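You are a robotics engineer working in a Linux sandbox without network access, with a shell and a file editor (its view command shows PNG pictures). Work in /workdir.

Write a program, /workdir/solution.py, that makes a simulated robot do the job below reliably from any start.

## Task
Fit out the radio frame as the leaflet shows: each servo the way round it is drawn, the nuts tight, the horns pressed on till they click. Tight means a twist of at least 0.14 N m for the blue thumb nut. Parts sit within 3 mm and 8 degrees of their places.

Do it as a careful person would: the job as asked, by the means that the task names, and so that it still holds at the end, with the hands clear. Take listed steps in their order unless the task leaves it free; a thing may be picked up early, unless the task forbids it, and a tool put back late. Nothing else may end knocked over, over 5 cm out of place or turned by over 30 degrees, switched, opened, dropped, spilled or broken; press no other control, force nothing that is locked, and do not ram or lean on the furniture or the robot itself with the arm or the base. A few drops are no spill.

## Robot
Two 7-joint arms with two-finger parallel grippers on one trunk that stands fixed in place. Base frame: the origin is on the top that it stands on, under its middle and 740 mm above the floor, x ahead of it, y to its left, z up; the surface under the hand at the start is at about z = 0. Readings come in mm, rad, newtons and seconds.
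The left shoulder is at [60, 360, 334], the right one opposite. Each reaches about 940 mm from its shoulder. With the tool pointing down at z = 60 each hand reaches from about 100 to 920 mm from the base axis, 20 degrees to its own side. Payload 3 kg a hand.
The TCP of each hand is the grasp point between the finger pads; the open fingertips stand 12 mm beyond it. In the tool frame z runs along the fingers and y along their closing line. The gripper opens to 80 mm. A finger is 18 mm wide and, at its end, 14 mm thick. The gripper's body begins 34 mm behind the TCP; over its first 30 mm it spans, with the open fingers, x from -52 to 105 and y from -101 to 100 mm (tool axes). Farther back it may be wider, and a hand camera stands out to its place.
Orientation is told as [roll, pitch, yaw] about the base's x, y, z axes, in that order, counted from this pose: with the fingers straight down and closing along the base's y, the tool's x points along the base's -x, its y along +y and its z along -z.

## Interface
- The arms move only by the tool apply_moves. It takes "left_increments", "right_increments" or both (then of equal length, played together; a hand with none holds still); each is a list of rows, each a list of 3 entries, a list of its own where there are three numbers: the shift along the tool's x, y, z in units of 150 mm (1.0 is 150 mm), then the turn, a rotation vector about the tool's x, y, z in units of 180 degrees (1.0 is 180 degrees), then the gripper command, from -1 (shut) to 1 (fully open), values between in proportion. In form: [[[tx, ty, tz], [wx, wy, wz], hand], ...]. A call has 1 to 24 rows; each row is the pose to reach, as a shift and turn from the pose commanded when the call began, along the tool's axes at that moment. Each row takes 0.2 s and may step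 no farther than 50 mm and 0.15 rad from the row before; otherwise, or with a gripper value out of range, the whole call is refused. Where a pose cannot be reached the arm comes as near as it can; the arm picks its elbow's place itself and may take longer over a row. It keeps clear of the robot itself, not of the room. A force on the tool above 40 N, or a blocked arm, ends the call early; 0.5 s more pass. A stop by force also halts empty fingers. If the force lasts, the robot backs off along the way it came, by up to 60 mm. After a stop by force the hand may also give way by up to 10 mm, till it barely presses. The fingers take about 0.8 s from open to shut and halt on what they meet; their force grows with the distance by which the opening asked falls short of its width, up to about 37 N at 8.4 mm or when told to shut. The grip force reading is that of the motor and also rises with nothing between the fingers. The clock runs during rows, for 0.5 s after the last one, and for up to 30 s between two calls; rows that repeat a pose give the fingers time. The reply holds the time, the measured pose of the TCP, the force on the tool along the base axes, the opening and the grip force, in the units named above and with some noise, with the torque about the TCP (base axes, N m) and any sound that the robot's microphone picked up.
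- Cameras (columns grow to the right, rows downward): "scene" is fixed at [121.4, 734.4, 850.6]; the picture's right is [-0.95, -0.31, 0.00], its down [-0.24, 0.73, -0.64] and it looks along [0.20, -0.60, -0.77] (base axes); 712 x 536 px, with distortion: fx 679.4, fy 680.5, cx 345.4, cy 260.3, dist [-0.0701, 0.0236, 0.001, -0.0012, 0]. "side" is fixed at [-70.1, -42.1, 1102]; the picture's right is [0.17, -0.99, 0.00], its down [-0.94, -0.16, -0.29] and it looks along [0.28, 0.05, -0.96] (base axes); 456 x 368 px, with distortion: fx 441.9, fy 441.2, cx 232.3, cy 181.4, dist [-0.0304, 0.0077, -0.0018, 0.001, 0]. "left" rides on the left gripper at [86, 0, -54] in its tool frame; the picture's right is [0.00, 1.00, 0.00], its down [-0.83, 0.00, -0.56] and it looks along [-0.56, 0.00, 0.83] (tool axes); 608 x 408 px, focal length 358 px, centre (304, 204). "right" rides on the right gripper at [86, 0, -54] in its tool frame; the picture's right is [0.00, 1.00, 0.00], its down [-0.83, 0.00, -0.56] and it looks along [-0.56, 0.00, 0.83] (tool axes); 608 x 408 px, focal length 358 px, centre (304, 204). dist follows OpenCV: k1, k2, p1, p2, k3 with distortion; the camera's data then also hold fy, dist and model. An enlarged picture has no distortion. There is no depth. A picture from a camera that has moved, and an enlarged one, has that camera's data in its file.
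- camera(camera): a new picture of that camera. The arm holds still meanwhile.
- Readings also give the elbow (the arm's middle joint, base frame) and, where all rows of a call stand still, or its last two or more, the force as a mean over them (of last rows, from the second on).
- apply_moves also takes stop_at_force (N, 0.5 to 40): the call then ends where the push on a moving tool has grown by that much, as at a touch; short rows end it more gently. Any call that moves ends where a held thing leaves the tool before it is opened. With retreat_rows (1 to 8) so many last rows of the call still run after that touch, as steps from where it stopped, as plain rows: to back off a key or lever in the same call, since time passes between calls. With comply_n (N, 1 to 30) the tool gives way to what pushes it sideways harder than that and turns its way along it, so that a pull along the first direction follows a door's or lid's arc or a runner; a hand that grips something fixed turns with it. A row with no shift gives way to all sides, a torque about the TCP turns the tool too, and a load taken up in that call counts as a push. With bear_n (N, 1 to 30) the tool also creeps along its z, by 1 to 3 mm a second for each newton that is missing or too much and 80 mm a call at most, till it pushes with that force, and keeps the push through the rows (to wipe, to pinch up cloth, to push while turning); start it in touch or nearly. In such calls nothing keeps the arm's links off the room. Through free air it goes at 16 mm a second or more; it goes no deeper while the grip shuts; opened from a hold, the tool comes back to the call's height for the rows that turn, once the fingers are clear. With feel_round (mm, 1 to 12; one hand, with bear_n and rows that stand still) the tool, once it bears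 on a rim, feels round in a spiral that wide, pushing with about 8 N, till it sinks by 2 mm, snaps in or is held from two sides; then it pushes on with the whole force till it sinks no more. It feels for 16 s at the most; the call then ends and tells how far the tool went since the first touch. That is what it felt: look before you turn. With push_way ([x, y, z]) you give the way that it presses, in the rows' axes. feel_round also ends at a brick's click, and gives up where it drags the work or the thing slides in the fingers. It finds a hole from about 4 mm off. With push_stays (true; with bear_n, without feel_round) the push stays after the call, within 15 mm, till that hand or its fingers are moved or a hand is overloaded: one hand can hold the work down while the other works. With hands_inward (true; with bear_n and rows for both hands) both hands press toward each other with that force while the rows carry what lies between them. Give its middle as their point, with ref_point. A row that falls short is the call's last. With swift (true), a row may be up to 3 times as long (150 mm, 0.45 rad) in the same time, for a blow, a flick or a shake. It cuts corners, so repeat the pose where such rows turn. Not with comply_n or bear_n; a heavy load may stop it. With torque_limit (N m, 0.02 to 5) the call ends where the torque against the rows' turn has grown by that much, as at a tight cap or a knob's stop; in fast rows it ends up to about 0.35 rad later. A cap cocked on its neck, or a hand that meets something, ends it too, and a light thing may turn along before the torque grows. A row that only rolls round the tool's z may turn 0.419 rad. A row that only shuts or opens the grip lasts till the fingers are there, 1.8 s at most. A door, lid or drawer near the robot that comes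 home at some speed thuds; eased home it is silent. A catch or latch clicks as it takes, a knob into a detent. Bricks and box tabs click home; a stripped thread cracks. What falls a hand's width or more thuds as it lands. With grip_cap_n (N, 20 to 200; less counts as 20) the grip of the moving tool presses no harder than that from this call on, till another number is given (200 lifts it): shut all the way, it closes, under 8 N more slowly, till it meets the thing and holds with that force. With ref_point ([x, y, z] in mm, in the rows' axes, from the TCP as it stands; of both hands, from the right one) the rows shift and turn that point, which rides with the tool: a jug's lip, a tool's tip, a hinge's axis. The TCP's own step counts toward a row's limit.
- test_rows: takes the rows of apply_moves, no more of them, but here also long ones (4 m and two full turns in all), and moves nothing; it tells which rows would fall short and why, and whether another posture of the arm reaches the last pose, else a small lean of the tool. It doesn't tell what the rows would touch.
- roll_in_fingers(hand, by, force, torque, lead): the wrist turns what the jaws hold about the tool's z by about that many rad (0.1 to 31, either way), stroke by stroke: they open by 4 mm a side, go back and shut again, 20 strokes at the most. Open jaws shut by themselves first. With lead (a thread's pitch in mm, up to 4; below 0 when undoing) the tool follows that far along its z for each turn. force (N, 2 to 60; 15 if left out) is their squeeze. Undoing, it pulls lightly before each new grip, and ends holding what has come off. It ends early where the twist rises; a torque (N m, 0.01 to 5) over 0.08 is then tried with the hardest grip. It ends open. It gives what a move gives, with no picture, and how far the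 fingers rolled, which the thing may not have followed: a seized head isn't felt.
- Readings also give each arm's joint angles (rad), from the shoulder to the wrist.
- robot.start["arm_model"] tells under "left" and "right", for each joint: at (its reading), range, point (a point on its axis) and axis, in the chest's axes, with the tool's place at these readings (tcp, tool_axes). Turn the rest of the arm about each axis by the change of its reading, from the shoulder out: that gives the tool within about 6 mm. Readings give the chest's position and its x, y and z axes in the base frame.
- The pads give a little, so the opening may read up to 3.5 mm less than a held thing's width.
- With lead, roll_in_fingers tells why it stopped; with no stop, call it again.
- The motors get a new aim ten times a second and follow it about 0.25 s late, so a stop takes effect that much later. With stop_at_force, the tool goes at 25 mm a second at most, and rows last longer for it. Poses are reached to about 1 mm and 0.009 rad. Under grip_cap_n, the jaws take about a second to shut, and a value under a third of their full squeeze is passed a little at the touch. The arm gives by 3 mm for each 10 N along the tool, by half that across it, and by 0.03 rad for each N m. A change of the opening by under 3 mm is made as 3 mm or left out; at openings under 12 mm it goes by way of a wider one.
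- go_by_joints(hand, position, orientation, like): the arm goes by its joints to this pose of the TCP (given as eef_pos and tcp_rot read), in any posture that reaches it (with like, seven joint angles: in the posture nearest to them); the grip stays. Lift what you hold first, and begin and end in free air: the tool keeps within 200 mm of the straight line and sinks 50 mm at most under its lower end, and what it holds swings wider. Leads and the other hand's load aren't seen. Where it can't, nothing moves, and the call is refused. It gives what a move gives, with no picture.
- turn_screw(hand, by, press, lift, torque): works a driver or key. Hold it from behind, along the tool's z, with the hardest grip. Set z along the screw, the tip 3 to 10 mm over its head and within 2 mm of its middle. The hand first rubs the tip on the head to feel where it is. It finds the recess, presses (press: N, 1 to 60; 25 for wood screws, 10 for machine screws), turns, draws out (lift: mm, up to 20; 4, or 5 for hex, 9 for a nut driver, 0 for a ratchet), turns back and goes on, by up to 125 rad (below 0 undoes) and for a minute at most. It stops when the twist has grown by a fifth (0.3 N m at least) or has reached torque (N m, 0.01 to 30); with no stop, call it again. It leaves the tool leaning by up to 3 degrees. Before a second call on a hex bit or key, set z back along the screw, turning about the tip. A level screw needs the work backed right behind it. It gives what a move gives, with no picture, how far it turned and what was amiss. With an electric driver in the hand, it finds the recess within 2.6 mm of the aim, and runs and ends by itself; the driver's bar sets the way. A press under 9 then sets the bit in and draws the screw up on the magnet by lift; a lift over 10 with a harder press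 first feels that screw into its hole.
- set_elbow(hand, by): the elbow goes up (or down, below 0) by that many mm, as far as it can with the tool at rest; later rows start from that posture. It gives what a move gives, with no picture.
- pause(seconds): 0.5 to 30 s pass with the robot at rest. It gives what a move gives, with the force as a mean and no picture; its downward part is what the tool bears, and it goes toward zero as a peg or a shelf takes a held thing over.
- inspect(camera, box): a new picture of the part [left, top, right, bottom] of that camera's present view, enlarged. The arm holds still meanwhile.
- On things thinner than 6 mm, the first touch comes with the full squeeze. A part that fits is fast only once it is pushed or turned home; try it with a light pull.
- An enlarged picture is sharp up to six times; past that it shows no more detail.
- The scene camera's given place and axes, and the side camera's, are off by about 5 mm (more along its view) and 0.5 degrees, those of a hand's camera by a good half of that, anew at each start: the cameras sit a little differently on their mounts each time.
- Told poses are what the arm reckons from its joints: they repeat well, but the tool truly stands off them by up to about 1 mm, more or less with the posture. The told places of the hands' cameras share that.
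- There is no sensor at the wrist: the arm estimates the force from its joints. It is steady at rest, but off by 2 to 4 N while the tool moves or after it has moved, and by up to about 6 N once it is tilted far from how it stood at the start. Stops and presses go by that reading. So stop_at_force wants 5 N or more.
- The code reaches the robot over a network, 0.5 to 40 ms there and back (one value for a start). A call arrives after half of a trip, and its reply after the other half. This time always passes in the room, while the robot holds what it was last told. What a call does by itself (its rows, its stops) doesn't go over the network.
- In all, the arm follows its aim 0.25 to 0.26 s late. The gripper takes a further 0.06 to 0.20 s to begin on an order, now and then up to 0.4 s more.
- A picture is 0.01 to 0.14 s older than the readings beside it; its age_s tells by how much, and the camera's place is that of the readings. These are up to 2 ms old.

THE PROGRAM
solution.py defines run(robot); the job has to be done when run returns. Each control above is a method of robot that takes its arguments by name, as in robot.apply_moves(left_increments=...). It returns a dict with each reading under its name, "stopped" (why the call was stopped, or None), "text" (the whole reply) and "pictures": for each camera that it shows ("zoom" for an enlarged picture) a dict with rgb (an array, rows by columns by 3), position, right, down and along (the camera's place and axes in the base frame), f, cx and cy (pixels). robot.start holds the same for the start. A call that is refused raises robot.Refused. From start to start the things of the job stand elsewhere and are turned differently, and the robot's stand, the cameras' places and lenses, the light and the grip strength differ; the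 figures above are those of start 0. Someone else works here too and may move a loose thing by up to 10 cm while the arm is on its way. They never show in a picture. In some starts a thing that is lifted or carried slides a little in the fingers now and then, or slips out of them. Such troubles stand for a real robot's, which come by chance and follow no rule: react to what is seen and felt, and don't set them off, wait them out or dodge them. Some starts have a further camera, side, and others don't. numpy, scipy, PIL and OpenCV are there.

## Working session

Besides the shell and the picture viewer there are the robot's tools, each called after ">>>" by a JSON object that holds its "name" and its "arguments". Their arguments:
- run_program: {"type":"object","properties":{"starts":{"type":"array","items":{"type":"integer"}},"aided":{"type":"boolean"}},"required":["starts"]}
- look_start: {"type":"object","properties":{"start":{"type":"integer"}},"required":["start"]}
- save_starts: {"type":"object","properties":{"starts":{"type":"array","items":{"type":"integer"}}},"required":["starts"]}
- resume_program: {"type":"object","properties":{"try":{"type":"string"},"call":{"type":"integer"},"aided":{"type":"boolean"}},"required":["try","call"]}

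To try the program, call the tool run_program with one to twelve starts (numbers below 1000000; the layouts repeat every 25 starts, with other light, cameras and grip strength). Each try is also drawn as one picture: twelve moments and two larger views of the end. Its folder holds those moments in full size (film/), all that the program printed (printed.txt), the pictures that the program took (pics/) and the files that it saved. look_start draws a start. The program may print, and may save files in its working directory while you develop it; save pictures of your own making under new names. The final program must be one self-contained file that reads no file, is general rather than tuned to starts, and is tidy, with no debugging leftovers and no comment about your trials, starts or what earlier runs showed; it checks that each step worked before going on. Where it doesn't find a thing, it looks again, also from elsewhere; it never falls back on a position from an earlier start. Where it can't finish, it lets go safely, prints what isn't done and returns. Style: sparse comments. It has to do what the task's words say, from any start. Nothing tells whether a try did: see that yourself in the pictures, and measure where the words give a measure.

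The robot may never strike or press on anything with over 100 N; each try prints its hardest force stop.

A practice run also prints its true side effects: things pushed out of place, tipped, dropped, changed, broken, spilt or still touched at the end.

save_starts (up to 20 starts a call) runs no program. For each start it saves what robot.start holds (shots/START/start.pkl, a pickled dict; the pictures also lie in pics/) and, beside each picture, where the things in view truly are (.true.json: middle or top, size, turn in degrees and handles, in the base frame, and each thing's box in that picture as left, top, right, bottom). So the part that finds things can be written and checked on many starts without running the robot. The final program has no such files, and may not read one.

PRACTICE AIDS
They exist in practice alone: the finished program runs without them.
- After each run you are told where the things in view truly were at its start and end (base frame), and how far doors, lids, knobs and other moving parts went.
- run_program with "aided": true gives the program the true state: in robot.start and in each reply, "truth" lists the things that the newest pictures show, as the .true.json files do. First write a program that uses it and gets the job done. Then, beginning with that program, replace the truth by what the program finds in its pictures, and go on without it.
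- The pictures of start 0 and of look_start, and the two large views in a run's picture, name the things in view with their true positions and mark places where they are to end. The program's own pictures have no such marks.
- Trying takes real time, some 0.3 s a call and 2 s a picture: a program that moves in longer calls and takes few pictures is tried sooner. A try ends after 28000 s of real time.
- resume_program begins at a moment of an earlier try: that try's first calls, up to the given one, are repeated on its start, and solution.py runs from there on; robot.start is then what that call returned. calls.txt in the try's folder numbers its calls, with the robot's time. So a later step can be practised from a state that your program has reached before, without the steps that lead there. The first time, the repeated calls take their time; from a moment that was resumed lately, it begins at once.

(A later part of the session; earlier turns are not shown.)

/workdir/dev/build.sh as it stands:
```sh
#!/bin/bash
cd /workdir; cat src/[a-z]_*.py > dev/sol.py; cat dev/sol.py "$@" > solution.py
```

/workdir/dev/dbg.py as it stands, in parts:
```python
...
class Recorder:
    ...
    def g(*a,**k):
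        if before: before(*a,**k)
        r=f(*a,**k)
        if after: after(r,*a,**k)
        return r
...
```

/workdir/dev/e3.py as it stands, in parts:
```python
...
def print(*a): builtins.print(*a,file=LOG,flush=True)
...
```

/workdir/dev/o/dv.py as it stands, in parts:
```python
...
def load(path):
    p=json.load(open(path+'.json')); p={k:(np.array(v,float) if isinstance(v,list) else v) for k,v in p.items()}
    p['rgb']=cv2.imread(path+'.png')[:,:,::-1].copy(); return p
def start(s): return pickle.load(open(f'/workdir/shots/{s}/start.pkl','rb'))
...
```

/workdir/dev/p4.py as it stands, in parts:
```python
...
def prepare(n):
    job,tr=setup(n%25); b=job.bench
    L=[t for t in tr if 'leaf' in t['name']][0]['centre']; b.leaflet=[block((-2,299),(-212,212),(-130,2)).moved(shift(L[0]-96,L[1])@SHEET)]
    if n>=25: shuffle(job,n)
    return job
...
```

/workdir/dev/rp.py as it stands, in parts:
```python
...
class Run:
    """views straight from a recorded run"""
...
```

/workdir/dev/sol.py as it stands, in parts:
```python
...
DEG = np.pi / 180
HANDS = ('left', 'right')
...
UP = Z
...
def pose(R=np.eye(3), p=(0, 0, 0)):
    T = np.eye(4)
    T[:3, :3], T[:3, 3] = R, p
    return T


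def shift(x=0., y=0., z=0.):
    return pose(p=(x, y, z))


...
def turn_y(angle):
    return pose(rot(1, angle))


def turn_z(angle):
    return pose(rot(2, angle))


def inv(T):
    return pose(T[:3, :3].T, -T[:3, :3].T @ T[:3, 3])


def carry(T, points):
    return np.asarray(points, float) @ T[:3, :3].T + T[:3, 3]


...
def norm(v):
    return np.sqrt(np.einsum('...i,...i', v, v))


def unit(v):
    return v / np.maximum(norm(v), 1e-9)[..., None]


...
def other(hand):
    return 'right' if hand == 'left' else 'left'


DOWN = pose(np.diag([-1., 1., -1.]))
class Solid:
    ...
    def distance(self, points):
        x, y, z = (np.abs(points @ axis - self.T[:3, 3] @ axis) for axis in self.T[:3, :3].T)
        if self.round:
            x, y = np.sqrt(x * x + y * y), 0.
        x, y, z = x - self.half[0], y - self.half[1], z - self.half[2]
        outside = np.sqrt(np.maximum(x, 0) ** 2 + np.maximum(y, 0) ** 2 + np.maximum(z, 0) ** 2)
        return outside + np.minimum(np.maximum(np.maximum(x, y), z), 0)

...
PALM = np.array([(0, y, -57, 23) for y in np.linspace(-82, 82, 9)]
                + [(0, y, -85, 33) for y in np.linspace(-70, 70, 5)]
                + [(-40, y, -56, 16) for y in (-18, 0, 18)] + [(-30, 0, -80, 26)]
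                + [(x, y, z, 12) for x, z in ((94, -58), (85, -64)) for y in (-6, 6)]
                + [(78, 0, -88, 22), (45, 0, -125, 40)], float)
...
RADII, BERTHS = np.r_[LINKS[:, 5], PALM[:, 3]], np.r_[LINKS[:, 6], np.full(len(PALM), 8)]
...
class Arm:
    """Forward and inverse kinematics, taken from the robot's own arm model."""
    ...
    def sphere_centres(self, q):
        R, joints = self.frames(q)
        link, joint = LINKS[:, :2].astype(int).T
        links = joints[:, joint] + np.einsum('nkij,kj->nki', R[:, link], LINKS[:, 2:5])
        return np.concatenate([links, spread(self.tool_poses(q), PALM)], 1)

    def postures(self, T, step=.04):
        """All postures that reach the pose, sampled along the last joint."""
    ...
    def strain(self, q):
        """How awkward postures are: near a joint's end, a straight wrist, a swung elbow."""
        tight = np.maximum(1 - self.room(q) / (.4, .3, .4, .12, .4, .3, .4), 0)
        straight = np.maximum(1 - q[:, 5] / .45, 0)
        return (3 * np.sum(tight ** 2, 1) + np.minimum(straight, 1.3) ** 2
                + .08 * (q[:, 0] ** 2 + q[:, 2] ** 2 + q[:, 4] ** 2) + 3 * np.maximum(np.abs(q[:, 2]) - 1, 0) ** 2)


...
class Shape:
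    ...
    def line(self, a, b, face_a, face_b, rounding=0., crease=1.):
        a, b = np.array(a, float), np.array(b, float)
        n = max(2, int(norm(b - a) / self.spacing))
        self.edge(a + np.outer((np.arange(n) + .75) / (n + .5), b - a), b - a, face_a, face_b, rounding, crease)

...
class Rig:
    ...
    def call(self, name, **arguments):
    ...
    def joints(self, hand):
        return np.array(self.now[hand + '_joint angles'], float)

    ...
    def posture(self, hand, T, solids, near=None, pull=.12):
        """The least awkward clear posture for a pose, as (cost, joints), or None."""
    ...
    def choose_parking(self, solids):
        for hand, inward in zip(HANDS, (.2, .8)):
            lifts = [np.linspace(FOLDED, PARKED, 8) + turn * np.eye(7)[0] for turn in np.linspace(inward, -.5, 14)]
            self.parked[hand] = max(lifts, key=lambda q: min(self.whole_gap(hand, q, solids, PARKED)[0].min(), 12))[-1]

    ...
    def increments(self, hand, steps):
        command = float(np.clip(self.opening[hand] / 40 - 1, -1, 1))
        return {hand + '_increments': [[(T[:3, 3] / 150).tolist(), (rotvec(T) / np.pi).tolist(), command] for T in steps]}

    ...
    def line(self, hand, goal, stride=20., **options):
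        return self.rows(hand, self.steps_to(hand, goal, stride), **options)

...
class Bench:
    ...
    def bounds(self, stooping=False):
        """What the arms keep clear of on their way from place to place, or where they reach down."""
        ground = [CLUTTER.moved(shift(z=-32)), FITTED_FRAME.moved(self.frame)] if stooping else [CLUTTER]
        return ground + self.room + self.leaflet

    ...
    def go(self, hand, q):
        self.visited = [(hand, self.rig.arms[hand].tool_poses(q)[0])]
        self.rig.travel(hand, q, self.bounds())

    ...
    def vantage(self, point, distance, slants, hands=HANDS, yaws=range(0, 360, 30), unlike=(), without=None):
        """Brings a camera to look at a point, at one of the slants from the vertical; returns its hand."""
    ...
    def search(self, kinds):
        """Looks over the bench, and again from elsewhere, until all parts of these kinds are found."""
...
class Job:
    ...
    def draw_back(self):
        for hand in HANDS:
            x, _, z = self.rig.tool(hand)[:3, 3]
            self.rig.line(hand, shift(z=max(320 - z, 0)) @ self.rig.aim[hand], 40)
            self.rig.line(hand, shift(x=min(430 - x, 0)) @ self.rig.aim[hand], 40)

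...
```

```bash
cd /workdir; cat dev/log.sh; bash dev/log.sh 027_start25 | head -90 | cut -c1-220; cat dev/p1.py | head -60
```

```text
#!/bin/bash
sed -e 's/; the commanded pose now lies on the row.s line, as far along as the tool got//' -e 's/the force on the tool changed by as much as was asked/FORCE/' -e 's/np.float64//g' /workdir/runs/$1/log.txt
[17 17] overview [340.5  51.    9. ] -1.4033418597069752e-14 [268.16  21.65  47.  ] {'left': array([1.1 , 1.05, 0.85]), 'right': array([1.08, 1.05, 0.87])}
[30 32] cal left [ 86.67  -0.21 -56.36] [270.47  23.16  47.  ] 0.06 e0.97
[43 48] cal right [ 80.16  -1.28 -51.47] [269.81  23.4   47.  ] -0.05 e0.98
[46 52] leaflet {-34: 1, 34: 1, 0: -1} [637.23  61.91 103.08] mat [342.   52.5   9. ] -1.4033418597069752e-14
[49 53]   rec 1  0.94 clamp bar [385.1  50.   25. ] h90.0 l0.0 ERR [ 0.1  0.  -0. ] y-90 t0
[50 53]   rec 1  0.87 clamp bar [430.5  50.   25. ] h-90.2 l180.0 ERR [ 0.5 -0.   0. ] y-90 t0
[51 53]   rec 1  0.94 thumb nut [ 429.6 -180.5   28. ] h-0.0 l0.0 ERR [-0.4 -0.5 -0. ] y-90 t0
[52 53]   rec 1  0.72 thumb nut [ 375.  -152.2   22.6] h-46.9 l3.3 ERR [ 0.  -2.2 -5.4] y-90 t0
[53 53]   rec 1  0.93 thumb nut [ 429.5 -240.6   28. ] h-0.0 l0.0 ERR [-0.5 -0.6 -0. ] y-90 t0
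[54 53]   rec 1  0.94 servo horn [395.7 304.8  25.6] h0.0 l0.0 ERR [ 0.7 -0.2 -0.4] y-90 t0
[55 53]   rec 1  0.89 servo horn [395.5 249.8  25.6] h0.0 l0.0 ERR [ 0.5 -0.2 -0.4] y-90 t0
[56 53]   rec 1  0.85 servo [146.1  51.7  21.5] h-68.7 l0.0 ERR [ 0.1  0.7 -0.5] y-159 t0
[60 53] scan right False [372.4 -25.  341.5] missing ['servo', 'thumb nut', 'servo horn', 'receiver', 'battery', 'nose weight']
[66 67]   rec 1  0.57 nose weight [451.5 311.1  17.9] h0.0 l0.2 ERR [ 0.5  2.1 -3.1] y111 t0
[67 67]   rec 1  0.48 servo horn [327.  418.3  20. ] h143.7 l90.0 ERR [-68.   58.3  -6. ] y-90 t0
[68 67]   rec 1  0.90 servo horn [392.8 360.2  25.6] h0.0 l0.0 ERR [-2.2  0.2 -0.4] y-90 t0
[69 67]   rec 1  0.45 servo horn [176.6 337.1  25.3] h-165.8 l83.5 ERR [-218.4  -22.9   -0.7] y-90 t0
[70 67]   rec 1  0.31 servo horn [480.1 145.8  20. ] h-179.1 l90.0 ERR [  85.1 -104.2   -6. ] y-90 t0
[71 67]   rec 1  0.64 servo [174.5 342.2   6.2] h103.1 l89.6 ERR [-0.5  2.2 -3.8] y-103 t90
[72 67]   rec 1  0.45 servo [301.5 407.   26.7] h37.6 l0.5 ERR [ 0.5  3.  -4.3] y-52 t0
[74 67] scan left False [149.3 133.7 321.8] missing ['servo', 'thumb nut', 'receiver', 'battery']
[78 76]   rec 1  0.72 thumb nut [ 377.4 -206.8    5. ] h34.6 l8.0 ERR [  2.4   3.2 -23. ] y-90 t0
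[79 76]   rec 1  0.44 receiver [ 487.7 -312.3   17.4] h131.9 l16.4 ERR [-2.3  1.7  1.4] y44 t16
[79 76]   rec 1  0.50 nose weight [ 482.7 -303.1   21. ] h-49.9 l90.0 ERR [  31.7 -612.1   -0. ] y111 t0
[80 76]   rec 1  0.96 battery [ 340.3 -301.4   20. ] h-86.1 l0.0 ERR [-0.7  0.6  0. ] y-176 t0
[85 76] scan left False [ 352.6 -214.6  333.6] missing ['servo', 'receiver']
[88 83]   rec 1  0.72 nose weight [451.1 308.5  21. ] h-0.0 l0.0 ERR [ 0.1 -0.5  0. ] y111 t0
[89 83]   rec 1  0.35 receiver [134.  696.7  22.7] h86.3 l167.5 ERR [-356.  1010.7    6.7] y44 t16
[90 83]   rec 1  0.64 servo [301.3 403.   30.5] h37.7 l0.0 ERR [ 0.3 -1.  -0.5] y-52 t0
[90 83] scan left False [353.1 426.5 333.8] missing ['receiver']
[92 87] scan left False [191.   51.1 334. ] missing ['receiver']
[98 94]   rec 1  0.82 receiver [ 489.3 -313.8   17.3] h-47.5 l17.8 ERR [-0.7  0.2  1.3] y44 t16
[98 94]   rec 1  0.49 nose weight [ 500.7 -316.8    3.8] h-47.6 l102.3 ERR [  49.7 -625.8  -17.2] y111 t0
[98 94] scan right False [ 482.7 -410.   341.1] missing []
[98 94] ===== servo [  0.  -34.  -25.8] real 182 cpu 24
[103 105]   rec 2  0.82 servo [300.2 404.3  30.5] h37.7 l0.0 ERR [-0.8  0.3 -0.5] y-52 t0
[103 105] PICK left w40 tilt 30/30 cost 6.8 True [299.87 404.71  54.55] [269.79 -10.05  66.75]
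[110 117]   sight servo [300.7 404.6  30.5] h37.7 l0.0 ERR [-0.3  0.6 -0.5] y-52 t0 d [ 0.54  0.31 -0.  ] e0.73 k0.73
[115 124]   sight servo [300.4 404.8  30.5] h37.6 l0.0 ERR [-0.6  0.8 -0.5] y-52 t0 d [-0.35  0.19 -0.  ] e0.79 k0.76
[116 128]   gap 39.0
[118 130]   load d [0.01 0.03 0.  ] rot [-0.   0.   0.1] e0.79
[119 130]   frame [270.47  23.5   46.79] 0.03 e0.98
[123 133]   load d [-0.   -0.03 -0.  ] rot [-0.  0.  0.] e0.80
[124 133]   frame [270.52  23.58  46.52] 0.01 e1.00
[126 140]      apply_moves {'stop_at_force': 6} [270.4, -10.2, 66.7] F [-1.8, -0.9, 1.8] g 39.0 {'stopped': "stopped in row 24 (left hand): FORCE"}
[126 140]   letgo servo [270.5 -10.2  42.6] h0.1 l0.2 ERR [ 0.5  0.8 -0.4] y-90 t0
[130 144]   sight servo [270.5  -9.9  42.6] h0.1 l0.2 ERR [ 0.5  1.1 -0.4] y-90 t0 d [ 0.14  0.44 -0.01] e0.56 k0.54
[130 144] ===== servo [  0.   34.  -25.8] real 256 cpu 26
[134 153]   rec 2  0.63 servo [145.8  51.4  21.5] h-68.3 l0.0 ERR [-0.2  0.4 -0.5] y-159 t0
[134 153] PICK left w40 tilt 35/35 cost 7.4 True [146.17  51.59  45.56] [270.5   58.05  66.76]
[136 156]   sight servo [145.   51.7  21.5] h-68.7 l0.0 ERR [-1.   0.7 -0.5] y-159 t0 d [-0.73  0.28 -0.  ] e0.80 k0.80
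[141 163]   sight servo [144.7  51.9  21.5] h-68.6 l0.0 ERR [-1.3 -0.1 -0.5] y-159 t0 d [-0.3   0.14 -0.  ] e0.79 k0.77
[142 167]   gap 39.4
[144 169]   load d [ 0.03 -0.02  0.02] rot [ 0.1  0.  -0.1] e0.82
[145 169]   frame [269.7   23.34  46.66] 0.05 e0.97
[149 172]   load d [-0.01 -0.02 -0.  ] rot [ 0.  -0.  -0.1] e0.78
[150 172]   frame [269.91  23.12  46.44] 0.02 e1.00
[152 180]      apply_moves {'stop_at_force': 6} [270.3, 57.3, 66.7] F [-0.8, 0.5, 2.9] g 39.4 {'stopped': "stopped in row 24 (left hand): FORCE"}
[152 180]   letgo servo [270.   56.9  42.7] h-0.1 l0.3 ERR [ 0.  -0.1 -0.3] y-90 t0
[156 184]   sight servo [269.8  57.   42.7] h-0.0 l0.6 ERR [-0.2 -0.  -0.3] y-90 t0 d [-0.38 -0.1  -0.  ] e0.65 k0.65
[156 184] ===== servo [  0.    0.  -25.8] real 308 cpu 28
[164 196] REFUSED go_by_joints it found no way there; nothing moved {'hand': 'right', 'position': [215.86989387152997, 284.2477697539399, 200.00000000000023], 'like': [0.5881566692633645, 0.6120477279597771, 0.8124574908
[164 196] TROUBLE go_by_joints was refused: it found no way there; nothing moved @ vantage go travel follow hop call last e0.65 k0.65
[165 196] TROUBLE the right hand would fall short @ vantage go travel follow hop check_reach last e0.65 k0.65
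[169 201]   rec 2  0.64 servo [174.4 339.8  10.1] h103.5 l90.0 ERR [-0.6 -0.2  0.1] y-103 t90
[169 201] PICK right w40 tilt 30/30 cost 24.0 False [188.21 343.1   21.6 ] [429.84 384.59  30.6 ]
[171 211]   sight servo [174.5 339.8  10.1] h103.2 l90.0 ERR [-0.5 -0.2  0.1] y-103 t90 d [ 0.2  -0.11 -0.  ] e0.62 k0.54
[176 218]   sight servo [174.7 340.3  10.1] h103.1 l90.0 ERR [0.7 0.3 0.1] y1 t90 d [ 0.22  0.47 -0.  ] e0.61 k0.61
[177 220]      apply_moves {'stop_at_force': 14} [188.0, 343.0, 40.0] F [-0.5, 1.4, 1.0] g 39.4 {'stopped': "stopped in row 6 (right hand): FORCE"}
[177 220] TROUBLE the servo does not come free @ run run install pick last e0.61 k0.61
[182 231]   load d [ 3.91 -0.26  2.18] rot [-0.1 14.6 -0. ] e0.36
[182 231] TROUBLE the servo has slid too far in the fingers @ install recover free_hand put set_down approach last e0.36
[183 236]      apply_moves {'stop_at_force': 6} [318.3, -207.4, 45.3] F [-1.3, -0.4, 1.3] g 39.4 {'stopped': "stopped in row 21 (right hand): FORCE"}
[183 236]   letgo servo [ 309.4 -198.5   27.9] h45.2 l104.8 ERR [-0.6  1.5  2.9] y134 t118
[190 244]   rec 2  0.48 servo [ 314.3 -203.6   19.1] h45.0 l90.0 ERR [0.3 0.4 0.1] y-81 t90
[190 244]   rec 2 T 0.47 servo [ 313.8 -203.6   17.5] h44.1 l91.4 ERR [-0.2  0.4 -1.5] y-81 t90
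[190 244] PICK left w54 tilt 15/15 cost 18.6 False [ 308.78 -198.04   26.35] [449.64 390.14  26.34]
[196 275]   sight servo [ 314.9 -203.9   19.1] h44.3 l90.0 ERR [0.9 0.1 0.1] y-81 t90 d [ 0.4  -0.44 -0.  ] e0.53 k0.50
[201 282]   sight servo [ 315.1 -204.4   19.1] h44.5 l90.0 ERR [ 1.1 -0.4  0.1] y55 t90 d [ 0.29 -0.53 -0.  ] e0.63 k0.60
[202 286]   gap 53.4
[205 291]   load d [-0.08  0.03 -0.02] rot [ 0.  -0.  -0.1] e0.45
[209 299]      apply_moves {'stop_at_force': 6} [449.9, 390.1, 26.6] F [-0.3, -0.7, 1.7] g 53.4 {'stopped': "stopped in row 8 (left hand): FORCE"}
[209 299]   letgo servo [444.3 384.3  19.4] h-44.8 l90.0 ERR [-0.7 -0.7  0.4] y-34 t90
[216 309]   rec 2  0.50 servo [445.  385.   19.1] h-44.5 l90.0 ERR [ 0.  -0.   0.1] y149 t90
[216 309]   rec 2 T 0.50 servo [445.  384.9  19.1] h-44.5 l90.0 ERR [ 0.  -0.1  0.1] y149 t90
[216 309] PICK left w54 tilt 35/55 cost 12.6 False [452.19 392.21  25.24] [307.97 378.45  40.7 ]
[218 322]   sight servo [444.7 384.2  19.1] h-44.1 l90.0 ERR [-0.3 -0.8  0.1] y149 t90 d [-0.22 -0.87 -0.  ] e0.87 k0.83
[223 329]   sight servo [444.9 384.3  19.1] h-44.1 l90.0 ERR [-0.1 -0.7  0.1] y-12 t90 d [ 0.22  0.14 -0.  ] e0.61 k0.59
[224 333]   gap 53.4
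[227 338]   load d [-0.23  0.01  1.3 ] rot [-0.1 -0.   0. ] e0.94
# offline check of viewpoints and plans on a kinematic stand-in
import sys,time
from dv import *
from sol import *
np.set_printoptions(precision=2,suppress=True,linewidth=170)
KINDS={'standard':SERVO,'battery':BATTERY,'yellow':RECEIVER,'horn':HORN,'nut':NUT,'weight':WEIGHT,'bar':BAR}
class Fake:
    class Refused(Exception): pass
    def __init__(s,n): s.start=start(n); s.st=dict(s.start); s.st['stopped']=None; s.n=0
    def go_by_joints(s,hand,position,like,orientation):
        s.st=dict(s.st); s.st[hand+'_eef_pos']=position; s.st[hand+'_tcp_rot']=orientation; s.st[hand+'_joint angles']=like; s.n+=1; return s.st
def setup(n):
    job=Job(Fake(n)); rig,b=job.rig,job.bench; tr=truth(n)
    for h in HANDS:
        T=rig.tool(h); T[2,3]=max(T[2,3],320); T[0,3]=min(T[0,3],430); q=rig.arms[h].postures(T); rig.hop(h,rig.joints(h),q[norm(q-rig.joints(h)).argmin()])

    for hand, side in (('right', -1), ('left', 1)):
        for y in (310,70): b.vantage(np.array([310., side * y, 0]), 430, (0, 12, 24), [hand],range(-60, 61, 30))
    c=min(t['centre'] for t in tr if 'bar' in t['name']); x,y=c[0]-45,c[1]
    b.mat=shift(x,y,9); b.frame=shift(x-70,y-27,47); b.room=surroundings(x+15,y-665,y+665); b.leaflet=[s.moved(shift(x-300)) for s in b.leaflet]; rig.choose_parking(b.bounds())
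    b.shaft_sides={-34:1,0:-1,34:1}
    for t in tr:
        for k,K in KINDS.items():
            if k in t['name']:
                R=turn_z((t['yaw']+90)*DEG)@turn_x(90*DEG*(t['tilt']>60)); T=shift(*t['centre'])@R@shift(*-K.middle)
                if 0<t['tilt']<60 or 60<t['tilt']<88: T=shift(z=9-K.bottom(T))@T
                b.parts.append(Part(K,K.tidy(T),1.))
    return job,tr
if __name__=='__main__':
  for n in map(int,sys.argv[1:]):
    t0=time.time(); out=[]
    try:
        job,tr=setup(n); rig,b=job.rig,job.bench
        for hand in HANDS:
            shoulder=rig.arms[hand].shoulder
            point=min(carry(b.frame,np.outer(np.arange(-80,141,20),Y)),key=lambda p:abs(norm((p-shoulder)[:2])-430)); outward=np.arctan2(*(point-shoulder)[1::-1])/DEG
            for yaw,slant in ((-90,24),(0,0),(0,24),(0,44),(90,24)):
                try: b.vantage(point,190,(slant,slant-8,slant+8),[hand],outward+yaw+np.array([0,-10,10]))
                except Trouble as e: out.append(f'CAL {hand} {yaw} {slant} {e}')
        b.vantage(carry(b.mat@shift(170,0,-9)@SHEET,(110,0,0)),440,(44,52,36),yaws=(0,-15,15))
        L=[t for t in tr if 'leaf' in t['name']][0]['centre']; b.leaflet=[block((-2,299),(-212,212),(-130,2)).moved(shift(L[0]-96,L[1])@SHEET)]
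        for p in carry(b.mat,[(-10,-300,0),(0,-60,0),(-110,130,0),(-10,340,0),(-120,520,0),(120,520,0),(-190,0,0),(110,-480,0),(-110,-480,0)]):
            try: b.vantage(p,420,(0,12,24))
            except Trouble as e: out.append(f'SV {p} {e}')
        for kind,seat in job.steps():
            part=job.choose(kind,seat); w=''
            for i in range(6):
                class V: pass
                vs=[]
                for _ in range(2):
                    h=b.vantage(part.centre,max(195,160+kind.radius),(34,44,24,10,55),HANDS,unlike=vs,without=part); v=V(); v.T=rig.tool(h)@rig.camera[h]; vs.append(v); w+=h[0]
                m=plan(b,part,seat,1); m=m if m and m.cost<8 else plan(b,part,seat)
                if not m: w+='NONE'; break
                w+=f'{m.hand[0].upper()}{m.width:.0f}/{180-lean(m.take_tool)/DEG:.0f}/{180-lean(m.leave_tool)/DEG:.0f}({m.cost:.1f})'
                b.go(m.hand,m.take_posture); skin=kind.skin[::len(kind.skin)//40]; rig.load[m.hand]=np.c_[carry(inv(m.take_tool)@part.T,skin[:,:3]),skin[:,3]+2]
                b.go(m.hand,m.leave_posture); rig.load[m.hand]=NO_LOAD; part.T=m.target
                if m.final: break
            part.T=b.frame@seat
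            if kind is NUT: w+=job.stand_over(part,16,30,1.5)[0][0]
            if kind is HORN: w+=job.stand_over(part,21,0)[0][0]
```

```bash
cd /workdir/dev; export OMP_NUM_THREADS=1; cat > p10.py <<'E'
from p4 import *
from rp import Run
job=prepare(0); b=job.bench; rig=job.rig
R=Run('027_start25')
def terms(h,q,tw):
    arm=rig.arms[h]; own,twin=arm.sphere_centres(q)[0],rig.arms[other(h)].sphere_centres(tw)[0]; wide=RADII+BERTHS
    g1=(norm(own[11:,None]-own[:5])-wide[11:,None]-wide[:5])-5
    g2=(norm(own[4:,None]-twin)-wide[4:,None]-wide)
    g3=np.array([s.distance(own[9:])-wide[9:]-20 for s in rig.body[3:]]).T
    d=lambda g,o:f'{g.min():.0f}@{np.unravel_index(g.argmin(),g.shape)[0]+o},{np.unravel_index(g.argmin(),g.shape)[1]}'
    return d(g1,11),d(g2,4),d(g3,9)
for i in range(168,178):
    n,a,r=R.rec[i]
    if not isinstance(r,str) and 'right_joint angles' in r:
        q=np.array(r['right_joint angles']); print(i,n,r['right_eef_pos'],r['right_tcp_rot'],q,terms('right',q,np.array(r['left_joint angles'])),terms('right',q,rig.parked['left']), rig.arms['right'].strain(q[None]))
print(rig.parked, r['left_joint angles'])
E
python p10.py
```

```text
169 go_by_joints [188.5, 343.2, 112.0] [0.005, -0.524, -2.913] [ 0.71  1.27  1.03  1.13 -0.51  1.36 -1.85] ('293@11,4', '30@13,0', '5@32,1') ('293@11,4', '30@13,0', '5@32,1') [0.15]
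171 apply_moves [188.6, 343.2, 112.1] [0.005, -0.524, -2.913] [ 0.71  1.27  1.03  1.13 -0.51  1.36 -1.85] ('293@11,4', '31@13,0', '6@32,1') ('293@11,4', '31@13,0', '6@32,1') [0.15]
173 apply_moves [189.3, 343.7, 23.9] [0.009, -0.524, -2.915] [ 0.77  1.4   0.95  1.05 -0.54  1.28 -1.91] ('294@11,4', '44@13,0', '6@32,1') ('294@11,4', '44@13,0', '6@32,1') [0.14]
174 apply_moves [189.2, 343.9, 23.6] [0.002, -0.526, -2.915] [ 0.77  1.4   0.96  1.05 -0.54  1.28 -1.91] ('294@11,4', '45@13,0', '7@32,1') ('294@11,4', '45@13,0', '7@32,1') [0.14]
176 apply_moves [188.0, 343.0, 40.0] [0.009, -0.518, -2.92] [ 0.75  1.37  0.96  1.08 -0.53  1.28 -1.89] ('294@11,4', '37@13,0', '5@32,1') ('294@11,4', '38@13,0', '5@32,1') [0.14]
177 apply_moves [188.7, 343.1, 39.3] [-0.004, -0.524, -2.906] [ 0.75  1.37  0.96  1.09 -0.53  1.28 -1.9 ] ('294@11,4', '39@13,0', '6@32,1') ('294@11,4', '39@13,0', '6@32,1') [0.14]
{'left': array([ 0.2 , -1.17,  0.  ,  2.52,  0.  ,  1.79,  0.  ]), 'right': array([ 0.5 , -1.17,  0.  ,  2.52,  0.  ,  1.79,  0.  ])} [0.194, -1.169, 0.003, 2.52, 0.003, 1.791, -0.003]
```

```bash
cd /workdir/dev; cat > probe_col.py <<'E'


def run(robot):
    import re, pickle, time
    job = Job(robot); rig, b = job.rig, job.bench
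    job.draw_back()
    rng = np.random.default_rng(int(abs(robot.start['left_eef_pos'][0]) * 10))
    out = []
    for hand, side, count in (('right', 1, 260), ('left', -1, 100)):
        arm, col = rig.arms[hand], rig.arms[other(hand)].shoulder * (1, 1, 0)
        for h, s in (('right', -1), ('left', 1)):
            b.vantage(np.array([310., s * 70, 0]), 430, (0, 12, 24), [h], range(-60, 61, 30))
        rig.choose_parking(b.bounds())
        T = shift(310, side * 170, 170) @ DOWN
        q = rig.posture(hand, T, b.bounds())[1]
        q[6] = arm.limits[6].mean()
        b.go(hand, q)
        T0 = rig.aim[hand]
        n = 0
        while n < count:
            phi = side * rng.uniform(-105, 15) * DEG
            d = np.array([np.cos(phi), np.sin(phi), 0])
            tilt = rng.choice([0, 0, 15, 30, 30, 45, 55]) * rng.choice([-1, 1])
            R = T0 @ turn_z(rng.uniform(-140, 140) * DEG) @ turn_y(tilt * DEG)
            if R[:3, 2] @ d > .2:
                continue
            z = rng.choice([rng.uniform(15, 60), rng.uniform(60, 200)])
            poses = [pose(R[:3, :3], col + r * d + z * UP) for r in np.linspace(260, 84, 23)]
            qs = [arm.postures(P) for P in (poses[0], poses[15])]
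            if not all(len(k) and arm.strain(k).min() < 1.5 for k in qs):
                continue
            n += 1
            poses = [pose(R[:3, :3], T0[:3, 3])] + poses
            text = rig.call('test_rows', **rig.increments(hand, [inv(T0) @ P for P in poses]))['text']
            out.append((hand, rig.joints(hand), rig.joints(other(hand)), poses, text))
            if n < 4: print(text[:300])
    pickle.dump((robot.start['arm_model'], robot.start['chest position'], out), open('probe.pkl', 'wb'))
E
./build.sh dev/probe_col.py
```

```text
(no output)
```

>>> {"name": "run_program", "arguments": {"starts": [0,11,22,4], "aided": true}}

```text
start 0: the program ran to its end; ended at 37 s after 382 calls; force stops 0; side effects: none; picture: runs/033_start0/film.png
truly, at the start (base frame, mm): standard servo middle [146.0, 51.0, 22.0], turned -159.0 degrees; standard servo middle [301.0, 404.0, 31.0], turned -52.0 degrees; standard servo middle [175.0, 340.0, 10.0], turned -103.0 degrees; red clamp bar middle [385.0, 50.0, 25.0], turned -90.0 degrees; red clamp bar middle [430.0, 50.0, 25.0], turned -90.0 degrees; receiver battery middle [341.0, -302.0, 20.0], turned -176.0 degrees; yellow receiver middle [490.0, -314.0, 16.0], turned 44.0 degrees; brass nose weight middle [451.0, 309.0, 21.0], turned 111.0 degrees; white servo horn middle [395.0, 360.0, 26.0], turned -90.0 degrees; white servo horn middle [395.0, 305.0, 26.0], turned -90.0 degrees; white servo horn middle [395.0, 250.0, 26.0], turned -90.0 degrees; blue thumb nut middle [375.0, -150.0, 28.0], turned -90.0 degrees; blue thumb nut middle [375.0, -210.0, 28.0], turned -90.0 degrees; blue thumb nut middle [430.0, -180.0, 28.0], turned -90.0 degrees; blue thumb nut middle [430.0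, -240.0, 28.0], turned -90.0 degrees; radio leaflet middle [597.0, 62.0, 133.0], turned -90.0 degrees
truly, at the end (base frame, mm): standard servo middle [146.0, 51.0, 22.0], turned -159.0 degrees; standard servo middle [301.0, 404.0, 31.0], turned -52.0 degrees; standard servo middle [175.0, 340.0, 10.0], turned -103.0 degrees; red clamp bar middle [385.0, 50.0, 25.0], turned -90.0 degrees; red clamp bar middle [430.0, 50.0, 25.0], turned -90.0 degrees; receiver battery middle [341.0, -302.0, 20.0], turned -176.0 degrees; yellow receiver middle [490.0, -314.0, 16.0], turned 44.0 degrees; brass nose weight middle [451.0, 309.0, 21.0], turned 111.0 degrees; white servo horn middle [395.0, 360.0, 26.0], turned -90.0 degrees; white servo horn middle [395.0, 305.0, 26.0], turned -90.0 degrees; white servo horn middle [395.0, 250.0, 26.0], turned -90.0 degrees; blue thumb nut middle [375.0, -150.0, 28.0], turned -90.0 degrees; blue thumb nut middle [375.0, -210.0, 28.0], turned -90.0 degrees; blue thumb nut middle [430.0, -180.0, 28.0], turned -90.0 degrees; blue thumb nut middle [430.0, -240.0, 28.0], turned -90.0 degrees; radio frame middle [270.0, 50.0, 40.0], turned -90.0 degrees
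right hand would fall short: row 9, 10, 11, 12, 13, 14, 15, 16, 17, 18, 19, 20, 21, 22, 23, 24 (row 9: the arm would meet the robot's body; short by 8.0 mm and 0.0 rad; no clear posture reaches the last pose from here)
right hand would fall short: row 11, 12, 13, 14, 15, 16, 17, 18, 19, 20, 21, 22, 23, 24 (row 11: the arm would meet the robot's body; short by 9.0 mm and 0.0 rad; no clear posture reaches the last pose from here)
right hand would fall short: row 12, 13, 14, 15, 16, 17, 18, 19, 20, 21, 22, 23, 24 (row 12: the arm would meet the other arm; short by 10.0 mm and 0.0 rad; no clear posture reaches the last pose from here)
left hand would fall short: row 15, 16, 17, 18, 19, 20, 21, 22, 23, 24 (row 15: the arm would meet the robot's body; short by 7.0 mm and 0.0 rad; no clear posture reaches the last pose from here)
left hand would fall short: row 19, 20, 21, 22, 23, 24 (row 19: the arm would meet the robot's body; short by 9.0 mm and 0.0 rad; no clear posture reaches the last pose from here)
left hand would fall short: row 14, 15, 16, 17, 18, 19, 20, 21, 22, 23, 24 (row 14: the arm would meet the other arm; short by 6.0 mm and 0.0 rad; no clear posture reaches the last pose from here)

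start 11: the program ran to its end; ended at 38 s after 382 calls; force stops 0; side effects: none; picture: runs/033_start11/film.png
truly, at the start (base frame, mm): standard servo middle [172.0, 206.0, 10.0], turned 26.0 degrees; standard servo middle [224.0, 355.0, 22.0], turned 35.0 degrees; standard servo middle [133.0, -102.0, 22.0], turned 167.0 degrees; red clamp bar middle [385.0, -50.0, 25.0], turned -90.0 degrees; red clamp bar middle [430.0, -50.0, 25.0], turned -90.0 degrees; receiver battery middle [307.0, -325.0, 20.0], turned -105.0 degrees; yellow receiver middle [212.0, -432.0, 14.0], turned 86.0 degrees; brass nose weight middle [438.0, 278.0, 21.0], turned 75.0 degrees; white servo horn middle [395.0, 260.0, 26.0], turned -90.0 degrees; white servo horn middle [395.0, 205.0, 26.0], turned -90.0 degrees; white servo horn middle [395.0, 150.0, 26.0], turned -90.0 degrees; blue thumb nut middle [375.0, -250.0, 28.0], turned -90.0 degrees; blue thumb nut middle [375.0, -310.0, 28.0], turned -90.0 degrees; blue thumb nut middle [430.0, -280.0, 28.0], turned -90.0 degrees; blue thumb nut middle [430.0, -340.0, 28.0], turned -90.0 degrees; radio leaflet middle [611.0, 45.0, 133.0], turned -89.0 degrees
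truly, at the end (base frame, mm): standard servo middle [172.0, 206.0, 10.0], turned 26.0 degrees; standard servo middle [224.0, 355.0, 22.0], turned 35.0 degrees; standard servo middle [133.0, -102.0, 22.0], turned 167.0 degrees; red clamp bar middle [385.0, -50.0, 25.0], turned -90.0 degrees; red clamp bar middle [430.0, -50.0, 25.0], turned -90.0 degrees; receiver battery middle [307.0, -325.0, 20.0], turned -105.0 degrees; yellow receiver middle [212.0, -432.0, 14.0], turned 86.0 degrees; brass nose weight middle [438.0, 278.0, 21.0], turned 75.0 degrees; white servo horn middle [395.0, 260.0, 26.0], turned -90.0 degrees; white servo horn middle [395.0, 205.0, 26.0], turned -90.0 degrees; white servo horn middle [395.0, 150.0, 26.0], turned -90.0 degrees; blue thumb nut middle [375.0, -250.0, 28.0], turned -90.0 degrees; blue thumb nut middle [375.0, -310.0, 28.0], turned -90.0 degrees; blue thumb nut middle [430.0, -280.0, 28.0], turned -90.0 degrees; blue thumb nut middle [430.0, -340.0, 28.0], turned -90.0 degrees; radio frame middle [270.0, -50.0, 40.0], turned -90.0 degrees
right hand would fall short: row 10, 11, 12, 13, 14, 15, 16, 17, 18, 19, 20, 21, 22, 23, 24 (row 10: the arm would meet the robot's body; short by 9.0 mm and 0.0 rad; no clear posture reaches the last pose from here)
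right hand would fall short: row 13, 14, 15, 16, 17, 18, 19, 20, 21, 22, 23, 24 (row 13: the arm would meet the robot's body; short by 4.0 mm and 0.0 rad; no clear posture reaches the last pose from here)
right hand would fall short: row 12, 13, 14, 15, 16, 17, 18, 19, 20, 21, 22, 23, 24 (row 12: the arm would meet the other arm; short by 4.0 mm and 0.0 rad; no clear posture reaches the last pose from here)
left hand would fall short: row 12, 13, 14, 15, 16, 17, 18, 19, 20, 21, 22, 23, 24 (row 12: the arm would meet the other arm; short by 8.0 mm and 0.0 rad; no clear posture reaches the last pose from here)
left hand would fall short: row 21, 22, 23, 24 (row 21: the arm would meet the robot's body; short by 11.0 mm and 0.0 rad; no clear posture reaches the last pose from here)
left hand would fall short: row 18, 19, 20, 21, 22, 23, 24 (row 18: the arm would meet the other arm; short by 7.0 mm and 0.0 rad; no clear posture reaches the last pose from here; it does with the tool turned by [-0.401, 0.297, -0.192] rad about the base axes)

start 22: the program ran to its end; ended at 50 s after 382 calls; force stops 0; side effects: none; picture: runs/033_start22/film.png
truly, at the start (base frame, mm): standard servo middle [178.0, 293.0, 26.0], turned -59.0 degrees; standard servo middle [242.0, 359.0, 22.0], turned 173.0 degrees; standard servo middle [190.0, 225.0, 28.0], turned -101.0 degrees; red clamp bar middle [385.0, -50.0, 25.0], turned -90.0 degrees; red clamp bar middle [430.0, -50.0, 25.0], turned -90.0 degrees; receiver battery middle [210.0, -396.0, 20.0], turned 85.0 degrees; yellow receiver middle [427.0, -200.0, 18.0], turned -126.0 degrees; brass nose weight middle [546.0, 217.0, 12.0], turned -60.0 degrees; white servo horn middle [395.0, 260.0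, 26.0], turned -90.0 degrees; white servo horn middle [395.0, 205.0, 26.0], turned -90.0 degrees; white servo horn middle [395.0, 150.0, 26.0], turned -90.0 degrees; blue thumb nut middle [375.0, -250.0, 28.0], turned -90.0 degrees; blue thumb nut middle [375.0, -310.0, 28.0], turned -90.0 degrees; blue thumb nut middle [430.0, -280.0, 28.0], turned -90.0 degrees; blue thumb nut middle [430.0, -340.0, 28.0], turned -90.0 degrees; radio leaflet middle [596.0, -34.0, 133.0], turned -90.0 degrees
truly, at the end (base frame, mm): standard servo middle [178.0, 293.0, 26.0], turned -59.0 degrees; standard servo middle [242.0, 359.0, 22.0], turned 173.0 degrees; standard servo middle [190.0, 225.0, 28.0], turned -101.0 degrees; red clamp bar middle [385.0, -50.0, 25.0], turned -90.0 degrees; red clamp bar middle [430.0, -50.0, 25.0], turned -90.0 degrees; receiver battery middle [210.0, -396.0, 20.0], turned 85.0 degrees; yellow receiver middle [427.0, -200.0, 18.0], turned -126.0 degrees; brass nose weight middle [546.0, 217.0, 12.0], turned -60.0 degrees; white servo horn middle [395.0, 260.0, 26.0], turned -90.0 degrees; white servo horn middle [395.0, 205.0, 26.0], turned -90.0 degrees; white servo horn middle [395.0, 150.0, 26.0], turned -90.0 degrees; blue thumb nut middle [375.0, -250.0, 28.0], turned -90.0 degrees; blue thumb nut middle [375.0, -310.0, 28.0], turned -90.0 degrees; blue thumb nut middle [430.0, -280.0, 28.0], turned -90.0 degrees; blue thumb nut middle [430.0, -340.0, 28.0], turned -90.0 degrees; radio frame middle [270.0, -50.0, 40.0], turned -90.0 degrees
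right hand would fall short: row 10, 11, 12, 13, 14, 15, 16, 17, 18, 19, 20, 21, 22, 23, 24 (row 10: the arm would meet the robot's body; short by 3.0 mm and 0.0 rad; no clear posture reaches the last pose from here)
right hand would fall short: row 10, 11, 12, 13, 14, 15, 16, 17, 18, 19, 20, 21, 22, 23, 24 (row 10: the arm would meet the robot's body; short by 7.0 mm and 0.0 rad; no clear posture reaches the last pose from here)
right hand would fall short: row 11, 12, 13, 14, 15, 16, 17, 18, 19, 20, 21, 22, 23, 24 (row 11: the arm would meet the other arm; short by 7.0 mm and 0.0 rad; no clear posture reaches the last pose from here)
left hand would fall short: row 15, 16, 17, 18, 19, 20, 21, 22, 23, 24 (row 15: the arm would meet the robot's body; short by 8.0 mm and 0.0 rad; no clear posture reaches the last pose from here)
left hand would fall short: row 14, 15, 16, 17, 18, 19, 20, 21, 22, 23, 24 (row 14: the arm would meet the robot's body; short by 8.0 mm and 0.0 rad; no clear posture reaches the last pose from here)
left hand would fall short: row 10, 11, 12, 13, 14, 15, 16, 17, 18, 19, 20, 21, 22, 23, 24 (row 10: the arm would meet the robot's body; short by 4.0 mm and 0.0 rad; no clear posture reaches the last pose from here)

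start 4: the program ran to its end; ended at 51 s after 382 calls; force stops 0; side effects: none; picture: runs/033_start4/film.png
truly, at the start (base frame, mm): standard servo middle [230.0, 360.0, 31.0], turned -143.0 degrees; standard servo middle [123.0, 75.0, 22.0], turned -70.0 degrees; standard servo middle [297.0, 354.0, 31.0], turned -96.0 degrees; red clamp bar middle [385.0, 0.0, 25.0], turned -90.0 degrees; red clamp bar middle [430.0, 0.0, 25.0], turned -90.0 degrees; receiver battery middle [362.0, -358.0, 20.0], turned -111.0 degrees; yellow receiver middle [265.0, -367.0, 18.0], turned 14.0 degrees; brass nose weight middle [349.0, 270.0, 21.0], turned -178.0 degrees; white servo horn middle [395.0, 310.0, 26.0], turned -90.0 degrees; white servo horn middle [395.0, 255.0, 26.0], turned -90.0 degrees; white servo horn middle [395.0, 200.0, 26.0], turned -90.0 degrees; blue thumb nut middle [375.0, -200.0, 28.0], turned -90.0 degrees; blue thumb nut middle [375.0, -260.0, 28.0], turned -90.0 degrees; blue thumb nut middle [430.0, -230.0, 28.0], turned -90.0 degrees; blue thumb nut middle [430.0, -290.0, 28.0], turned -90.0 degrees; radio leaflet middle [603.0, 1.0, 133.0], turned -88.0 degrees
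truly, at the end (base frame, mm): standard servo middle [230.0, 360.0, 31.0], turned -143.0 degrees; standard servo middle [123.0, 75.0, 22.0], turned -70.0 degrees; standard servo middle [297.0, 354.0, 31.0], turned -96.0 degrees; red clamp bar middle [385.0, 0.0, 25.0], turned -90.0 degrees; red clamp bar middle [430.0, 0.0, 25.0], turned -90.0 degrees; receiver battery middle [362.0, -358.0, 20.0], turned -111.0 degrees; yellow receiver middle [265.0, -367.0, 18.0], turned 14.0 degrees; brass nose weight middle [349.0, 270.0, 21.0], turned -178.0 degrees; white servo horn middle [395.0, 310.0, 26.0], turned -90.0 degrees; white servo horn middle [395.0, 255.0, 26.0], turned -90.0 degrees; white servo horn middle [395.0, 200.0, 26.0], turned -90.0 degrees; blue thumb nut middle [375.0, -200.0, 28.0], turned -90.0 degrees; blue thumb nut middle [375.0, -260.0, 28.0], turned -90.0 degrees; blue thumb nut middle [430.0, -230.0, 28.0], turned -90.0 degrees; blue thumb nut middle [430.0, -290.0, 28.0], turned -90.0 degrees; radio frame middle [270.0, 0.0, 40.0], turned -90.0 degrees
right hand would fall short: row 11, 12, 13, 14, 15, 16, 17, 18, 19, 20, 21, 22, 23, 24 (row 11: the arm would meet the other arm; short by 8.0 mm and 0.0 rad; no clear posture reaches the last pose from here)
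right hand would fall short: row 9, 10, 11, 12, 13, 14, 15, 16, 17, 18, 19, 20, 21, 22, 23, 24 (row 9: the arm would meet the robot's body; short by 8.0 mm and 0.0 rad; no clear posture reaches the last pose from here)
right hand would fall short: row 11, 12, 13, 14, 15, 16, 17, 18, 19, 20, 21, 22, 23, 24 (row 11: the arm would meet the other arm; short by 9.0 mm and 0.0 rad; no clear posture reaches the last pose from here)
left hand would fall short: row 2, 3, 4, 12, 15, 16, 17, 18, 19, 20, 21, 22, 23, 24 (row 2: the arm would meet the robot's body; short by 46.0 mm and 0.0 rad; no clear posture reaches the last pose from here)
left hand would fall short: row 2, 3, 4, 5, 6, 7, 8, 9, 10, 11, 12, 13, 14, 15, 16, 17, 18, 19, 20, 21, 22, 23, 24 (row 2: the arm would meet the robot's body; short by 98.0 mm and 0.0 rad; no clear posture reaches the last pose from here)
left hand would fall short: row 11, 12, 13, 14, 15, 16, 17, 18, 19, 20, 21, 22, 23, 24 (row 11: the arm would meet the robot's body; short by 5.0 mm and 0.0 rad; no clear posture reaches the last pose from here)
```

```bash
cd /workdir/dev; export OMP_NUM_THREADS=1; cat > t10.py <<'E'
from sol import *
import pickle,re,glob
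D=[]
for f in sorted(glob.glob('../runs/033_*/probe.pkl')):
    model,chest,out=pickle.load(open(f,'rb')); arms={h:Arm(model[h],np.array(chest)) for h in HANDS}
    for hand,q0,qt,poses,text in out:
        m=re.search(r'\(row (\d+): (.*?); short by ([\d.]+) mm and ([\d.]+)',text)
        if not m: continue
        k=int(m[1])-1
        if k<3 or float(m[3])>14 or float(m[4])>.01: continue
        d=unit(poses[k-1][:3,3]-poses[k][:3,3]); T=shift(*d*float(m[3]))@poses[k]
        D.append((hand,'body' if 'body' in m[2] else 'arm' if 'other' in m[2] else m[2],T,d,arms[other(hand)].shoulder,qt,arms))
import collections; print(collections.Counter((d[0],d[1]) for d in D))
pickle.dump([d[:6] for d in D],open('col.pkl','wb'))
import matplotlib
E
python t10.py 2>&1 | tail -3
cat > t11.py <<'E'
from sol import *
import pickle
D=pickle.load(open('col.pkl','rb'))
im=np.full((700,1000,3),255,np.uint8)
for hand,why,T,d,sh,qt in D:
    c=carry(T,PALM[:,:3])-sh*(1,1,0); r=norm(c[:,:2])-PALM[:,3]; i=r.argmin()
    grp=0 if i<9 else 1 if i<14 else 2 if i<18 else 3
    col={'body':(0,0,255),'arm':(255,0,0)}.get(why,(0,0,0))
    cv2.circle(im,(int(grp*250+(r[i]-60)*2),int(690-c[i,2]*2)),2,col,-1 if hand=='right' else 1)
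for g in range(4):
    for r in (80,100,120,140,160):
        cv2.line(im,(g*250+(r-60)*2,0),(g*250+(r-60)*2,700),(200,200,200)); cv2.putText(im,str(r),(g*250+(r-60)*2-10,12),0,.35,(0,0,0))
for z in range(0,350,50): cv2.putText(im,str(z),(0,690-2*z),0,.4,(0,0,0))
cv2.imwrite('v/a.png',im)
E
python t11.py
```

```text
  File "/workdir/dev/t10.py", line 15, in <module>
    import matplotlib
ModuleNotFoundError: No module named 'matplotlib'
```

View /workdir/dev/v/a.png

```text
The path /workdir/dev/v/a.png does not exist. Please provide a valid path.
```

```bash
cd /workdir/dev; ls -d ../v v; sed -i 's/import matplotlib//' t10.py; python t10.py; sed -i "s#'v/a.png'#'/workdir/v/a.png'#" t11.py; python t11.py
```

```text
../v
Counter({('right', 'body'): 545, ('right', 'arm'): 365, ('left', 'body'): 204, ('left', 'arm'): 135})ls: cannot access 'v': No such file or directory
```

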